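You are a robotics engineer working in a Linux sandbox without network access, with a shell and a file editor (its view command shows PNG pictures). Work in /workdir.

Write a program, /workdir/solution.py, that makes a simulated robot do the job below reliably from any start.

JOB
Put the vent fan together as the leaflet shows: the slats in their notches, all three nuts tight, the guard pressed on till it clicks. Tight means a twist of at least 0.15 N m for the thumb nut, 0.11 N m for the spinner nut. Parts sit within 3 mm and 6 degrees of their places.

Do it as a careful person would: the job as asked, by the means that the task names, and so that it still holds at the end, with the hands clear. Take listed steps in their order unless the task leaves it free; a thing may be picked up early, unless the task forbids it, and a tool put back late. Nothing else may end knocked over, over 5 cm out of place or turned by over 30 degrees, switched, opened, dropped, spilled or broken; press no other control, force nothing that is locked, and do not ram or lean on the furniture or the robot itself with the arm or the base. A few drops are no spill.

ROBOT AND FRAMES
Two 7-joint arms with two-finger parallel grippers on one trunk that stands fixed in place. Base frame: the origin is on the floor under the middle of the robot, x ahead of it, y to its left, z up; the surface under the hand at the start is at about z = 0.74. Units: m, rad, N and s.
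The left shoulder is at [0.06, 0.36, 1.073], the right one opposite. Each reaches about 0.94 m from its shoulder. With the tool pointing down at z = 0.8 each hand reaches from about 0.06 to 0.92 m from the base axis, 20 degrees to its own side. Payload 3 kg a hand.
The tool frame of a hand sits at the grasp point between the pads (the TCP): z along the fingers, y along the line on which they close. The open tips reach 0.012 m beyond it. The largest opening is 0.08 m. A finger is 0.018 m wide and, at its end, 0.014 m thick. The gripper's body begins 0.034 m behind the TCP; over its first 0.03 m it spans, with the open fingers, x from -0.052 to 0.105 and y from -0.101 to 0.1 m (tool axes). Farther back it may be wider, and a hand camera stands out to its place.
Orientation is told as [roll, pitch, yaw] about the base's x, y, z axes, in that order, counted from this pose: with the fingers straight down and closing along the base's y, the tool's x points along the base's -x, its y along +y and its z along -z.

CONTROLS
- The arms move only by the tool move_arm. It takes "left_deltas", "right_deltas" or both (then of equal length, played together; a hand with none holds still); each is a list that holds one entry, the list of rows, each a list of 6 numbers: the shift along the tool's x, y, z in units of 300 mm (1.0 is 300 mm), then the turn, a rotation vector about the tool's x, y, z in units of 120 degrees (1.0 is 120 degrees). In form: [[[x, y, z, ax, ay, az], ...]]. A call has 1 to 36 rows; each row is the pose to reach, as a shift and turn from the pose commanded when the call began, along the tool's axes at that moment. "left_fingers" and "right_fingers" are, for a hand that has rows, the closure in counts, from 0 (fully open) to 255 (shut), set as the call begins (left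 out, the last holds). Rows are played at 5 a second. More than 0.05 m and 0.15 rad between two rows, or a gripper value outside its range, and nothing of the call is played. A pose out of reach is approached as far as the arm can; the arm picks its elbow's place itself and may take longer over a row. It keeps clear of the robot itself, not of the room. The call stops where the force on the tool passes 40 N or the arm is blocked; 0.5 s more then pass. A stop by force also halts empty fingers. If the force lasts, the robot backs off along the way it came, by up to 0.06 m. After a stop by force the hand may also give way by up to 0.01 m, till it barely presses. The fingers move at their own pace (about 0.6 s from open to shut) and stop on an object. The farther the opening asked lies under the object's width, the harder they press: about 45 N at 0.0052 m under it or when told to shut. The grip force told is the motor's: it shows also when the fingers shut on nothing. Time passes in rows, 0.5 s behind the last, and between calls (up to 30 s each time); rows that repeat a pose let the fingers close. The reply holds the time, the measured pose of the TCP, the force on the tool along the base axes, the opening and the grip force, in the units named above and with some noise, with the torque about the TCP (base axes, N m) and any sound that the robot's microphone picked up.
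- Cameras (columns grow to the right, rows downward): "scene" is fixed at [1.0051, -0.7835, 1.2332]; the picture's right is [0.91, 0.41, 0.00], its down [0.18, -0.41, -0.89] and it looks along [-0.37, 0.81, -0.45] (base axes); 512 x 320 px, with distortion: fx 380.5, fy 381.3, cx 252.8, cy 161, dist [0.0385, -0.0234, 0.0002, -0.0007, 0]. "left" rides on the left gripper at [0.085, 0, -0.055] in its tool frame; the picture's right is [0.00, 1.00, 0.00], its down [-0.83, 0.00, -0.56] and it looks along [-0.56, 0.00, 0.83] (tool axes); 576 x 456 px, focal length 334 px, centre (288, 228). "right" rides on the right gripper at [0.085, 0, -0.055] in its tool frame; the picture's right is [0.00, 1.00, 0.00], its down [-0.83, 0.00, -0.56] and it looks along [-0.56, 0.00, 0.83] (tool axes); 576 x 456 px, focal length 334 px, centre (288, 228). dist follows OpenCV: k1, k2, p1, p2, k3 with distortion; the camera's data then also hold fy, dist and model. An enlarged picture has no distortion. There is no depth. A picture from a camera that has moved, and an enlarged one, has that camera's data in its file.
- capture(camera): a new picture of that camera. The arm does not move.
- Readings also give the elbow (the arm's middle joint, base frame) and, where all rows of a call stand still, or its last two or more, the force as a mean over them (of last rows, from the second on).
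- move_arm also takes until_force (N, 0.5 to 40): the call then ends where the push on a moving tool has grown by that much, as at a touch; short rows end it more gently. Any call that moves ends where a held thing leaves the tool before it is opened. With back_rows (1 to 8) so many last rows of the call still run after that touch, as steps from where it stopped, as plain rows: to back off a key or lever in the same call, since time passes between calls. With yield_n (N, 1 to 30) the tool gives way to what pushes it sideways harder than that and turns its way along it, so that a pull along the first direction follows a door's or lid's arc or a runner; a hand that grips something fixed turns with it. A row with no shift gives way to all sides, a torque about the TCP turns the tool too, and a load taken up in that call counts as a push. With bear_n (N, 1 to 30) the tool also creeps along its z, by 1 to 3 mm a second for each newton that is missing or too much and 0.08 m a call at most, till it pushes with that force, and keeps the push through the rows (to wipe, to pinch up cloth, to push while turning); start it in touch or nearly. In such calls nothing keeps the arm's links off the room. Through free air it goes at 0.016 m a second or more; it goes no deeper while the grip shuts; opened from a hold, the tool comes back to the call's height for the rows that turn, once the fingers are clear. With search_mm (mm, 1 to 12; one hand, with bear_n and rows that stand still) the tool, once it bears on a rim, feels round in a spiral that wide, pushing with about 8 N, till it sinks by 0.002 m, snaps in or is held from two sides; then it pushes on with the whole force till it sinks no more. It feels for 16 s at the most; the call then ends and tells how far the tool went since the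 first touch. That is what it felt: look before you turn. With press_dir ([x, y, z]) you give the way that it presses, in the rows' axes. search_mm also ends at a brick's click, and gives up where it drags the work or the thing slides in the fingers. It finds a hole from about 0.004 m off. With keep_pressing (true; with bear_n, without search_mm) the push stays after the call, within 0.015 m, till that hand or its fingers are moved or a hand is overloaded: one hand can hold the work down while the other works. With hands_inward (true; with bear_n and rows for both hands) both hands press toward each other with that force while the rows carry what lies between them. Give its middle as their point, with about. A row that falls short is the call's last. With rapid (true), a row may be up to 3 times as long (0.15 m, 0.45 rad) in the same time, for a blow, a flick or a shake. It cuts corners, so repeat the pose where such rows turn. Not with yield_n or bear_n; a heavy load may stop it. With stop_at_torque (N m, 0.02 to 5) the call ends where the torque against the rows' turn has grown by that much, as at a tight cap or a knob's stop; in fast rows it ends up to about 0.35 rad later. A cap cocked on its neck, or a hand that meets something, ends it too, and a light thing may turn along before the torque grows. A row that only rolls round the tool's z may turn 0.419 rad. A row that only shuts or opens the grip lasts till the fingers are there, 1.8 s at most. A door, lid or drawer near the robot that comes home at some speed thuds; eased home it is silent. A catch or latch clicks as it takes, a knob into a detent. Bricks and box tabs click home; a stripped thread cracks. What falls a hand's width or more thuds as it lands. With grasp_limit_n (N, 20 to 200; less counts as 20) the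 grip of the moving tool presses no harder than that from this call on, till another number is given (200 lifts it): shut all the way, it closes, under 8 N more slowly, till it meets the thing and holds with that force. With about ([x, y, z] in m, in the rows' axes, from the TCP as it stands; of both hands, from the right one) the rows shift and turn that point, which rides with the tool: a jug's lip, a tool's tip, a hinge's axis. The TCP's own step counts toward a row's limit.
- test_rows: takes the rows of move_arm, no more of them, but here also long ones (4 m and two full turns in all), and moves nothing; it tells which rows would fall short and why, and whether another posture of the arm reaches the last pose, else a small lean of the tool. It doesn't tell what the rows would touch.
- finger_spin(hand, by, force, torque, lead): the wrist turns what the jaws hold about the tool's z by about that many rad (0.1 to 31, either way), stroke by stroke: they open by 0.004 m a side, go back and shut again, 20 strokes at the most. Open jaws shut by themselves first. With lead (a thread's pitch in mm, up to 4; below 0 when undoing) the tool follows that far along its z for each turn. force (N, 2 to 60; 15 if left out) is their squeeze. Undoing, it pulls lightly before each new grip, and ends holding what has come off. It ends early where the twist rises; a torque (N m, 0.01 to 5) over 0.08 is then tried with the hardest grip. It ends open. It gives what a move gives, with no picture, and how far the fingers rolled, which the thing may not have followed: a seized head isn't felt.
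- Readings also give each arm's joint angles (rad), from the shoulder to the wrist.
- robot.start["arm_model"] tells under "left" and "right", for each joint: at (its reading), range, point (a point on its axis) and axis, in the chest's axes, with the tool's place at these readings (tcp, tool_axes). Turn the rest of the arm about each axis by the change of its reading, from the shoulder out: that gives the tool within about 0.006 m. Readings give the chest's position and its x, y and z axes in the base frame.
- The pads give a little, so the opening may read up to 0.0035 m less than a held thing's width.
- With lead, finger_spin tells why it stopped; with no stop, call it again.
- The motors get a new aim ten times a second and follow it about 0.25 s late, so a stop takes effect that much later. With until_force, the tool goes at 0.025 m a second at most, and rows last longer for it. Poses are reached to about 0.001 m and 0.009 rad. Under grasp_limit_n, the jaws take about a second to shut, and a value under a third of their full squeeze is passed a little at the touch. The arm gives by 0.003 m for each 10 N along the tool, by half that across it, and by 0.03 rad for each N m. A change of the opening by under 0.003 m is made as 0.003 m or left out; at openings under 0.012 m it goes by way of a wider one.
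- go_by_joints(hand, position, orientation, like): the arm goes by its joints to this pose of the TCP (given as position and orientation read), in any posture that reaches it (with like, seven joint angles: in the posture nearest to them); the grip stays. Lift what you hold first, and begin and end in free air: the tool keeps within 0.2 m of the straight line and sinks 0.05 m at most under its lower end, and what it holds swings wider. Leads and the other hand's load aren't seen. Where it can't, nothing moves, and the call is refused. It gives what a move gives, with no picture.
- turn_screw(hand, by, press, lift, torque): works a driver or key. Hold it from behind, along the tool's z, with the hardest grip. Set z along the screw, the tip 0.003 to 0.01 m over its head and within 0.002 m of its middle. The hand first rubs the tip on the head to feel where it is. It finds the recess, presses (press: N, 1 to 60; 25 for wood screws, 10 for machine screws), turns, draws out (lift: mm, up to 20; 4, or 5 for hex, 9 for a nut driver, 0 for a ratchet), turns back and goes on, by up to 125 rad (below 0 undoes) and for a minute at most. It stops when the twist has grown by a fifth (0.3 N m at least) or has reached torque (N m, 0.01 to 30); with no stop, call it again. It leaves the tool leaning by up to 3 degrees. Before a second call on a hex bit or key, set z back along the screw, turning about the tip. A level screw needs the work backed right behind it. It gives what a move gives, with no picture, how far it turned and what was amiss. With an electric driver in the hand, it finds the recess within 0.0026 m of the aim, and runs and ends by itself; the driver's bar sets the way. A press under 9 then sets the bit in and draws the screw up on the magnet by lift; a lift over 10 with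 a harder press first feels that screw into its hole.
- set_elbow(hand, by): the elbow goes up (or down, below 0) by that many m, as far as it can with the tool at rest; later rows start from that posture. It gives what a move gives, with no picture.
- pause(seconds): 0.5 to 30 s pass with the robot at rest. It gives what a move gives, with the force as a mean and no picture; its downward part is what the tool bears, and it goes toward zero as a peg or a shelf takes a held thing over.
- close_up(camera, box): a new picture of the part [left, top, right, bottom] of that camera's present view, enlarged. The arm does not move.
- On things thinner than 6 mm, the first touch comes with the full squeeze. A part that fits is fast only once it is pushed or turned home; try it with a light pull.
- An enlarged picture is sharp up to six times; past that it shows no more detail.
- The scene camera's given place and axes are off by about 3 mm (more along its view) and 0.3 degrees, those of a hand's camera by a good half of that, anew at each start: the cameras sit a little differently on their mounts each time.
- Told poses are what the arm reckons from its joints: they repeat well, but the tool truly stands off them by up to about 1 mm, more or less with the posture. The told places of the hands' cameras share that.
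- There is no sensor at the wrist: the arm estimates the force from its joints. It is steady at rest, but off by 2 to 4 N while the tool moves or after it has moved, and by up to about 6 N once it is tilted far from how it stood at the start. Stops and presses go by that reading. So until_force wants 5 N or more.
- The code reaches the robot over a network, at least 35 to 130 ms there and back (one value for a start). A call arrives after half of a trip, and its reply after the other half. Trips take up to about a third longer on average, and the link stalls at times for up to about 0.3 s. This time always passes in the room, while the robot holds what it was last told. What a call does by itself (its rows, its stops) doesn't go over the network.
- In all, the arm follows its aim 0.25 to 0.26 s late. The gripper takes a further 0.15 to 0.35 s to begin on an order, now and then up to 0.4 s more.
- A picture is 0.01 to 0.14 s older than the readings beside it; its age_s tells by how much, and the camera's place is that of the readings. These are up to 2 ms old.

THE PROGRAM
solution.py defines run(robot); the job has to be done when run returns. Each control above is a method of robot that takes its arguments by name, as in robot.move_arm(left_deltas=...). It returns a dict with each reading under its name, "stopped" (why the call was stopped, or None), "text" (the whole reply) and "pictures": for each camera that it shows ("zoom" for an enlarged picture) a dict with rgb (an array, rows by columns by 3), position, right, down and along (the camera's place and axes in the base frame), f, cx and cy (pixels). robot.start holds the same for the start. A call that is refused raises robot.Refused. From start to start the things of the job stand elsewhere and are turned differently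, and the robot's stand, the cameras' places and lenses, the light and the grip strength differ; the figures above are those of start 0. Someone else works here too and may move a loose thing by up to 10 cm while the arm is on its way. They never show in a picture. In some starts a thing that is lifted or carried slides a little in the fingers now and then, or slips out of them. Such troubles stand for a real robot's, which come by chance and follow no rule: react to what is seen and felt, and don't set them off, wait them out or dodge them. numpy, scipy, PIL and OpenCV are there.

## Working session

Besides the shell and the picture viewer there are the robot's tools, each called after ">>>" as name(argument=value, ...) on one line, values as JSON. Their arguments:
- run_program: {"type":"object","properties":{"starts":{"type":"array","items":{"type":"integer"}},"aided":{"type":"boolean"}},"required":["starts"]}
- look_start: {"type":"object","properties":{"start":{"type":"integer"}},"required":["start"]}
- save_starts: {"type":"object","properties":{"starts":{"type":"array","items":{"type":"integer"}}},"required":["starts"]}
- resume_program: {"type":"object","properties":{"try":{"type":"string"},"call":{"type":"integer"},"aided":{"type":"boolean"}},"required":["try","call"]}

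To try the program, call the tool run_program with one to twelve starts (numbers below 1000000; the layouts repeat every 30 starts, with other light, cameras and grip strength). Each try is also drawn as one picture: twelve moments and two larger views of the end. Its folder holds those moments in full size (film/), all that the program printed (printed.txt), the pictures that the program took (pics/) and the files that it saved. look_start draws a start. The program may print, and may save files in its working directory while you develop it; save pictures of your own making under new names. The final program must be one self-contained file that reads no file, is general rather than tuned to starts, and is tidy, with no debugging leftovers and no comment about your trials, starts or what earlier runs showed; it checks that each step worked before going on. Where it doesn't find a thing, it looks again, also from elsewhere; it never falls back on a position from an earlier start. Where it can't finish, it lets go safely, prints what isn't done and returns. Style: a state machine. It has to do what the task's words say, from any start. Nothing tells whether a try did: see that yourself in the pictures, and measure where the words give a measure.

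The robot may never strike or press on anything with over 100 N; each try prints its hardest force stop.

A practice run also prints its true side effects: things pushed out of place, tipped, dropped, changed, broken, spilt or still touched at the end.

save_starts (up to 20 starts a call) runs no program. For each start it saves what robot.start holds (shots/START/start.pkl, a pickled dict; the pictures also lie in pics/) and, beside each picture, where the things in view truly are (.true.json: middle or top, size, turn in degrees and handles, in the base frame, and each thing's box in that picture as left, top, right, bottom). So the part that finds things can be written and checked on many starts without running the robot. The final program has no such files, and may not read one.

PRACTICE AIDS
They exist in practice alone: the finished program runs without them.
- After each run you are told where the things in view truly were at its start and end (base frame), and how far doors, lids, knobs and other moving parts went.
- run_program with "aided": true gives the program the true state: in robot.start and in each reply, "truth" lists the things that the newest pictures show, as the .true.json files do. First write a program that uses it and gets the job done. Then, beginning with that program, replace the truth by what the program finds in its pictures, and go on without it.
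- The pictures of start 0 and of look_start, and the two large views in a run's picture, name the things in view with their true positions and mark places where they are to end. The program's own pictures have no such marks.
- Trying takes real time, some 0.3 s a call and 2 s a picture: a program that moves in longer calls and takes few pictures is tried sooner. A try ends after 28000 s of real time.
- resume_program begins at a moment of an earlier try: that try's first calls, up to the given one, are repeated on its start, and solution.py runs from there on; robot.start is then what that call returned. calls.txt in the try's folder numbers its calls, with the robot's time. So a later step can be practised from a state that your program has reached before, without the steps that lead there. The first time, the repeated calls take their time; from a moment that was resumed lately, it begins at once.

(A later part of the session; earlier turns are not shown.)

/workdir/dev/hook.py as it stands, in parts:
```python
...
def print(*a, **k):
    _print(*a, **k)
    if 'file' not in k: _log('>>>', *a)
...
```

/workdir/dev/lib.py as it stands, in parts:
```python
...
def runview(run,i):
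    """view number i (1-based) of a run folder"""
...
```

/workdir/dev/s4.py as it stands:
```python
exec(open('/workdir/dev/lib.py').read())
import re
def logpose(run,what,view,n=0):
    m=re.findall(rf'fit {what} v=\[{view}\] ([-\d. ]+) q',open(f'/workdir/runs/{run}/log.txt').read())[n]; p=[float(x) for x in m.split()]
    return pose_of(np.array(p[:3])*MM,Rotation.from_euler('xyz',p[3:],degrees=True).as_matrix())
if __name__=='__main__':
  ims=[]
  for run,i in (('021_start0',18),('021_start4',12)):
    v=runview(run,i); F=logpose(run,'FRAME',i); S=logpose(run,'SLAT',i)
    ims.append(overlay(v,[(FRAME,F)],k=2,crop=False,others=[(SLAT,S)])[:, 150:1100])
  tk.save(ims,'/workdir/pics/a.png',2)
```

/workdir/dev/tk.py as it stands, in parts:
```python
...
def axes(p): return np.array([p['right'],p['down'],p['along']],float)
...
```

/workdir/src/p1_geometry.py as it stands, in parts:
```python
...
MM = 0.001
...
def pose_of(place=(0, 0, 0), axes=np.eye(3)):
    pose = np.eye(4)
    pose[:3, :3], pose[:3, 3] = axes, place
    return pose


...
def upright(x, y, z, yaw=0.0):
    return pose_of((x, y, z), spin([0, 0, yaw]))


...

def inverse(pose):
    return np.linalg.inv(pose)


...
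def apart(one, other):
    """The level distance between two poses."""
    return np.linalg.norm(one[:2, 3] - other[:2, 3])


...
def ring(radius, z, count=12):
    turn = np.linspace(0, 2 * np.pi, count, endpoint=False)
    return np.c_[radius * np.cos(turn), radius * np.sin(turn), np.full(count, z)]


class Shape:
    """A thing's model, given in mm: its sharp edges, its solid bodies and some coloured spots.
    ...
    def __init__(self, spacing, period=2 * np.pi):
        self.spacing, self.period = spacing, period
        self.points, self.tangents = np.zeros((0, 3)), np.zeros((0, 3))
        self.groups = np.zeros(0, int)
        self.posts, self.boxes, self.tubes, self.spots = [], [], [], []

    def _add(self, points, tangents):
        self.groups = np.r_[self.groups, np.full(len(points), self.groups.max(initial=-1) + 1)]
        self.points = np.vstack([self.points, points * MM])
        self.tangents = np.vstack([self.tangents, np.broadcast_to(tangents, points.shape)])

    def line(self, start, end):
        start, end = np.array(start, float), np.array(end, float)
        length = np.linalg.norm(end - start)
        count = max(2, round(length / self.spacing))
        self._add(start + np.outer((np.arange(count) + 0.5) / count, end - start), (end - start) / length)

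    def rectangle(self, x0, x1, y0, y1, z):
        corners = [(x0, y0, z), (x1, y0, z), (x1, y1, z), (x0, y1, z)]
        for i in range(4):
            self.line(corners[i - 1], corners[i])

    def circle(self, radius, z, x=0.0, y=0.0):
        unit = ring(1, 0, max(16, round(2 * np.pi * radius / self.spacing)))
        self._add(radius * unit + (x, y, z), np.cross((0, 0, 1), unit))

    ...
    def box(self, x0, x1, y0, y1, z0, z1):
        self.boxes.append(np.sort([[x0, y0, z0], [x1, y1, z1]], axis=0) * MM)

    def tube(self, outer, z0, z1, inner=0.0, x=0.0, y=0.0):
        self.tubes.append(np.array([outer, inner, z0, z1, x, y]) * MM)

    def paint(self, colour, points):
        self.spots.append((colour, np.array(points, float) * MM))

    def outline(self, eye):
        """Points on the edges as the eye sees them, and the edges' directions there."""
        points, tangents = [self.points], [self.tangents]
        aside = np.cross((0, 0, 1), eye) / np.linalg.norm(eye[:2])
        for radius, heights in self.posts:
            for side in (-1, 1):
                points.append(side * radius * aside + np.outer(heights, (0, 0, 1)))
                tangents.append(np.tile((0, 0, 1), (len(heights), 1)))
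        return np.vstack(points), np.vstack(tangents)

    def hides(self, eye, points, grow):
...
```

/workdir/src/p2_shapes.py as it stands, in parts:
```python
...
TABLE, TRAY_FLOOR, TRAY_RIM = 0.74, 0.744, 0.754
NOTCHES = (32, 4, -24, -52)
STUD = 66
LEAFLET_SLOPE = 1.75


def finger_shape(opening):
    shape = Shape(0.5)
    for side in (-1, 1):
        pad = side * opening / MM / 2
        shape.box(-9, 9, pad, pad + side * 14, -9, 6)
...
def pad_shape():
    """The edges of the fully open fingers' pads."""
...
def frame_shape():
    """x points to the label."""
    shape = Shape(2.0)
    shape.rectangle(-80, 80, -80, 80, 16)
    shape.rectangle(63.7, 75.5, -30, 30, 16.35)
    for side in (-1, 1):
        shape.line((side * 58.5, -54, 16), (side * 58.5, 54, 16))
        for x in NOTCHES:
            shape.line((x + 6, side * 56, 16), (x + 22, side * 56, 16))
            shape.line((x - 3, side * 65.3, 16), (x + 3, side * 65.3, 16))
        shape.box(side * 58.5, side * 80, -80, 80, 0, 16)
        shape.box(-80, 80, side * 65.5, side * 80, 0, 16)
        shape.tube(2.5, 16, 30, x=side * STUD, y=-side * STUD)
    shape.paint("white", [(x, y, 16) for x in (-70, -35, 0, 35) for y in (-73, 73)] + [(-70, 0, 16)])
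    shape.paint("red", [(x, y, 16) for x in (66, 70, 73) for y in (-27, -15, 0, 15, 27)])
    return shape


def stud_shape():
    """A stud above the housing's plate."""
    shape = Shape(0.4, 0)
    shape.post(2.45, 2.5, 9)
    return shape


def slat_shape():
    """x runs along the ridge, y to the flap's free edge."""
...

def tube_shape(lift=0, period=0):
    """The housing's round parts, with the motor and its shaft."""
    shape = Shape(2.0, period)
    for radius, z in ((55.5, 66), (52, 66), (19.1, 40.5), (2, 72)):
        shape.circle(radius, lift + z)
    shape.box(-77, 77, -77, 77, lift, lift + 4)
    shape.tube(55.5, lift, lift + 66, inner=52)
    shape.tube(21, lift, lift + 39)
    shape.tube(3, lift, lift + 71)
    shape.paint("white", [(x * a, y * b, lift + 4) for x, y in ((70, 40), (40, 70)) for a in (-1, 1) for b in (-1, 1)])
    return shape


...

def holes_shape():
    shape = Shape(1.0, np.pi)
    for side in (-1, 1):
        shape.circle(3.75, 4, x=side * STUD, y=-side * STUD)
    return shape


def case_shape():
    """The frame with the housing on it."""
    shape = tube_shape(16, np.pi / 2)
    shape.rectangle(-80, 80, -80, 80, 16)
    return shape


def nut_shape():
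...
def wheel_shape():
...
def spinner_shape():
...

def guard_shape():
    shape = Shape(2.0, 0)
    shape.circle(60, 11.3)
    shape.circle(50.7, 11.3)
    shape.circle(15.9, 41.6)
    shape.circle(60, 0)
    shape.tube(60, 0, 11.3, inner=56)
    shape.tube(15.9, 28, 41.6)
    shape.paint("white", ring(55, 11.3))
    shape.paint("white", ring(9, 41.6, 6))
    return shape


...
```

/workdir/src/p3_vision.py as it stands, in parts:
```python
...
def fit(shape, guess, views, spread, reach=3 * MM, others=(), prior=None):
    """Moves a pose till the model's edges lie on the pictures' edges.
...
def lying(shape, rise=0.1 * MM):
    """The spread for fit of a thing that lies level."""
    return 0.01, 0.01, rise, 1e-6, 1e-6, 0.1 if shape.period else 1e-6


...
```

```bash
cd /workdir && cp -r src src_v1 && python - <<'E'
p='src/p1_geometry.py'; s=open(p).read()
s=s.replace('''def inverse(pose):''','''def shifted(pose, x=0.0, y=0.0, z=0.0):
    """The pose moved along its own axes."""
    return pose @ pose_of((x, y, z))


def inverse(pose):''')
s=s.replace('''        self.points, self.tangents = np.zeros((0, 3)), np.zeros((0, 3))
        self.groups = np.zeros(0, int)
''','''        self.points, self.tangents, self.walls = np.zeros((0, 3)), np.zeros((0, 3)), np.zeros(0)
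''')
s=s.replace('''    def _add(self, points, tangents):
        self.groups = np.r_[self.groups, np.full(len(points), self.groups.max(initial=-1) + 1)]
''','''    def _add(self, points, tangents, wall=0):
''')
s=s.replace('''np.broadcast_to(tangents, points.shape)])

    def line(self, start, end):
''','''np.broadcast_to(tangents, points.shape)])
        self.walls = np.r_[self.walls, np.full(len(points), wall * MM)]

    def line(self, start, end, wall=0):
        """wall is the height of an upright face below the line that looks to its right."""
''')
s=s.replace("(end - start) / length)","(end - start) / length, wall)")
s=s.replace("def rectangle(self, x0, x1, y0, y1, z):","def rectangle(self, x0, x1, y0, y1, z, wall=0):")
s=s.replace("self.line(corners[i - 1], corners[i])","self.line(corners[i - 1], corners[i], wall)")
s=s.replace('''        """Points on the edges as the eye sees them, and the edges' directions there."""
        points, tangents = [self.points], [self.tangents]
''','''        """Points on the edges as the eye sees them, and the edges' directions there.

        A wall that is seen nearly edge-on shows its foot, not its top.
        """
        rays = eye - self.points
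        breadth = self.walls * (np.cross(self.tangents, (0, 0, 1)) * rays).sum(1) / np.linalg.norm(rays, axis=1)
        sunk = np.outer(self.walls * (breadth > 0) * (breadth < 3.5 * MM), (0, 0, 1))
        points, tangents = [self.points - sunk], [self.tangents]
''')
open(p,'w').write(s)

p='src/p2_shapes.py'; s=open(p).read()
s=s.replace('''    shape.rectangle(-80, 80, -80, 80, 16)
    shape.rectangle(63.7''','''    shape.rectangle(-80, 80, -80, 80, 16, wall=16)
    shape.rectangle(63.7''')
a=s.index("def tube_shape"); b=s.index("def holes_shape")
s=s[:a]+'''def tube_shape(lift):
    """The housing's tube on its plate."""
    shape = Shape(2.0, np.pi / 2)
    shape.circle(55.5, lift + 66)
    shape.circle(52, lift + 66)
    shape.box(-77, 77, -77, 77, lift, lift + 4)
    shape.tube(55.5, lift, lift + 66, inner=52)
    shape.paint("white", [(x * a, y * b, lift + 4) for x, y in ((70, 40), (40, 70)) for a in (-1, 1) for b in (-1, 1)])
    return shape


def housing_shape():
    """Without its holes, which alone tell its corners apart."""
    shape = tube_shape(0)
    shape.rectangle(-77.1, 77.1, -77.1, 77.1, 4, wall=4)
    shape.circle(19.1, 40.5)
    shape.circle(2, 72)
    shape.tube(21, 0, 39)
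    shape.tube(3, 0, 71)
    return shape


'''+s[b:]
s=s.replace('''    shape = tube_shape(16, np.pi / 2)
    shape.rectangle(-80, 80, -80, 80, 16)
    return shape
''','''    shape = tube_shape(16)
    shape.rectangle(-80, 80, -80, 80, 16, wall=16)
    return shape
''')
a=s.index("def guard_shape")
s=s[:a]+'''def guard_shape(lift=0, period=0):
    shape = Shape(2.0, period)
    for radius, z in ((60, 11.3), (50.7, 11.3), (15.9, 41.6), (60, 0)):
        shape.circle(radius, lift + z)
    shape.tube(60, lift, lift + 11.3, inner=56)
    shape.tube(15.9, lift + 28, lift + 41.6)
    shape.paint("white", ring(55, lift + 11.3))
    shape.paint("white", ring(9, lift + 41.6, 6))
    return shape


def fan_shape():
    """The finished fan."""
    shape = guard_shape(GUARD_SEAT, np.pi / 2)
    shape.rectangle(-80, 80, -80, 80, 16, wall=16)
    shape.tube(55.5, 16, 82)
    return shape


PADS, FRAME, BARE_STUD, SLAT = pad_shape(), frame_shape(), stud_shape(), slat_shape()
HOUSING, HOLES, CASE, FAN = housing_shape(), holes_shape(), case_shape(), fan_shape()
NUT, WHEEL, SPINNER, GUARD = nut_shape(), wheel_shape(), spinner_shape(), guard_shape()
'''
s=s.replace('''NOTCHES = (32, 4, -24, -52)
STUD = 66
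LEAFLET_SLOPE = 1.75
''','''LEAFLET_SLOPE = 1.75

# In the frame's axes, in mm: the notches' x, the studs' x and -y, and the heights at which the parts sit.
NOTCHES = (32, 4, -24, -52)
STUD = 66
SLAT_SEAT, HOUSING_SEAT, NUT_SEAT, WHEEL_SEAT, SPINNER_SEAT, GUARD_SEAT = 6, 16, 20, 56, 78, 74
''')
open(p,'w').write(s)
E
cat > dev/s6.py <<'E'
exec(open('/workdir/dev/s4.py').read().split("if __name__")[0])
# near frame fits with the wall model; level fits of seated slats; CASE and FAN supports
for s in (0,1,3,4):
    run=f'021_start{s}'; L=open(f'/workdir/runs/{run}/log.txt').read()
    out=[];sl=[]
    for m in re.finditer(r'fit SLAT v=\[(\d+)\].*\n.*fit SLAT v=\[\1\].*\n.*fit FRAME v=\[\1\] .* moved=\[(.*)\]',L):
        i=int(m[1]); v=runview(run,i); F=logpose(run,'FRAME',i); S=logpose(run,'SLAT',i); d=np.array(m[2].split(),float)*MM
        G=pose_of(-d)@F; T,q=fit(FRAME,G,[v],lying(FRAME,1*MM),others=[(SLAT,S)])
        out.append(f'{np.round((inverse(G)@F)[:3,3]*1e3,1)}->{np.round((inverse(G)@T)[:3,3]*1e3,1)} {q:.2f}')
    print(s,*out[:6],sep='\n   ')
    for m in re.finditer(r'fit FRAME v=\[(\d+)\].*\n.*fit FRAME v=\[\1\].*\n.*fit SLAT',L):
        i=int(m[1]); v=runview(run,i); F=logpose(run,'FRAME',i,1); r=[]
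        for n in NOTCHES:
            G=F@upright(n*MM,0,6*MM,-np.pi/2); T,q=fit(SLAT,G,[v],lying(SLAT),2*MM,[(FRAME,F)]); r.append(f'{q:.2f}/{apart(T,G)*1e3:.1f}')
        sl.append(' '.join(r))
    print('   ',' | '.join(sl))
    r=[]
    for i in sorted({int(x) for x in re.findall(r'fit CASE v=\[(\d+)\]',L)})[:12]:
        v=runview(run,i); F=logpose(run,'CASE',i); r.append(f'{i}:{fit(CASE,F,[v],lying(CASE,MM))[1]:.2f}/{fit(FAN,F,[v],lying(CASE,MM))[1]:.2f}')
    print('   ',*r)
E
python dev/s6.py
```

```text
0
   [ 1.   0.4 -0.2]->[ 1.   0.5 -0.2] 0.97
   [1.2 1.5 0.3]->[1.2 0.5 0.2] 0.95
   [1.2 1.7 0.3]->[1.2 0.6 0.3] 0.97
   [1.  1.5 0.1]->[1.  0.4 0. ] 0.97
   [1.  1.5 0.4]->[1.1 0.7 0.3] 0.94
   [0.9 0.7 0.1]->[0.8 0.8 0.1] 0.93
    0.52/1.6 0.28/0.8 0.24/0.6 0.46/0.6 | 0.98/0.8 0.45/1.8 0.30/0.6 0.42/0.8 | 0.98/0.7 0.52/1.7 0.28/0.8 0.44/0.7 | 0.98/0.7 0.51/1.9 0.31/0.4 0.40/0.8 | 0.98/0.7 0.98/0.8 0.45/1.3 0.47/0.6 | 0.98/0.7 0.96/0.7 0.39/1.3 0.35/0.6 | 0.97/0.7 0.97/0.7 0.98/0.6 0.47/1.1 | 0.98/0.8 0.97/0.8 0.98/0.7 0.37/1.1 | 0.98/0.8 0.97/0.7 0.98/0.7 0.99/0.7
    62:0.94/0.43 81:0.84/0.39 82:0.76/0.43 83:0.85/0.48 84:0.93/0.56 89:0.85/0.46 96:0.85/0.48 115:0.76/0.45 121:0.82/0.44 128:0.74/0.47 135:0.88/0.46 154:0.70/0.29
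1
   [-1.   0.  -0.3]->[-0.9 -0.2 -0.4] 0.94
   [-0.2  0.5 -0.7]->[-0.2  0.2 -0.7] 0.93
   [-0.6 -0.1 -0.6]->[-0.5 -0.4 -0.6] 0.89
   [-0.6  0.  -0.7]->[-0.6 -0.5 -0.8] 0.92
   [-0.2  0.4 -0.1]->[-0.2 -0.1 -0.2] 0.90
    0.55/1.3 0.27/0.7 0.29/1.1 0.47/0.4 | 0.98/0.6 0.57/1.4 0.34/0.7 0.46/0.5 | 0.99/0.6 0.99/0.9 0.48/1.3 0.48/0.4 | 0.98/0.6 0.97/0.8 0.98/0.8 0.29/1.0 | 0.98/0.6 0.97/0.9 0.98/0.8 0.48/0.5 | 0.98/0.6 0.97/0.9 0.98/0.8 0.44/0.5 | 0.98/0.5 0.98/0.8 0.99/0.7 0.98/1.1
    48:0.93/0.40 67:0.85/0.37 68:0.80/0.49 69:0.85/0.42 88:0.51/0.44 96:0.81/0.41 97:0.85/0.57 98:0.81/0.48 118:0.74/0.43 125:0.41/0.82 126:0.44/0.87 127:0.44/0.84
3
   [-0.4  0.4  0. ]->[-0.3 -0.  -0.1] 0.90
   [-0.   0.6  0.1]->[0.  0.2 0. ] 0.95
   [-0.3  0.4  0.1]->[-0.3 -0.1  0. ] 0.90
   [-0.1  0.6  0.5]->[-0.1  0.1  0.4] 0.90
    0.48/1.6 0.31/0.5 0.25/0.6 0.46/0.5 | 0.98/0.7 0.53/1.3 0.31/1.0 0.49/0.6 | 1.00/0.7 0.50/1.4 0.28/0.3 0.43/0.4 | 0.97/0.7 0.99/1.2 0.44/1.9 0.39/0.5 | 0.98/0.5 0.99/1.1 0.99/0.8 0.39/1.7 | 0.99/0.7 1.00/1.2 0.99/0.8 0.97/0.9
    43:0.95/0.46 62:0.55/0.39 63:0.79/0.48 64:0.85/0.43 83:0.38/0.44 90:0.89/0.48 91:0.91/0.53 92:0.85/0.47 93:0.88/0.55 113:0.77/0.31 114:0.74/0.44 115:0.70/0.49
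4
   [ 0.2  0.4 -1.1]->[ 0.3 -0.9 -1.1] 0.88
   [ 0.5 -0.1 -0.8]->[ 0.5 -1.2 -0.8] 0.89
   [ 0.   0.1 -0.8]->[ 0.  -1.  -0.9] 0.89
   [-0.1  0.7 -0.6]->[-0.1 -0.7 -0.7] 1.00
   [-0.1  0.6 -1. ]->[-0.1 -0.7 -1. ] 0.98
   [ 0.   0.3 -0.9]->[ 0.  -0.8 -1. ] 0.98
    0.59/1.0 0.32/1.3 0.27/0.5 0.42/0.7 | 0.58/1.2 0.31/1.1 0.27/0.6 0.47/0.5 | 0.61/3.1 0.55/0.9 0.32/0.3 0.45/0.4 | 0.98/0.8 0.58/1.9 0.28/0.8 0.47/0.5 | 0.97/0.9 0.58/1.9 0.33/0.5 0.45/0.5 | 0.97/0.9 0.60/2.1 0.27/0.1 0.43/0.4
   
```

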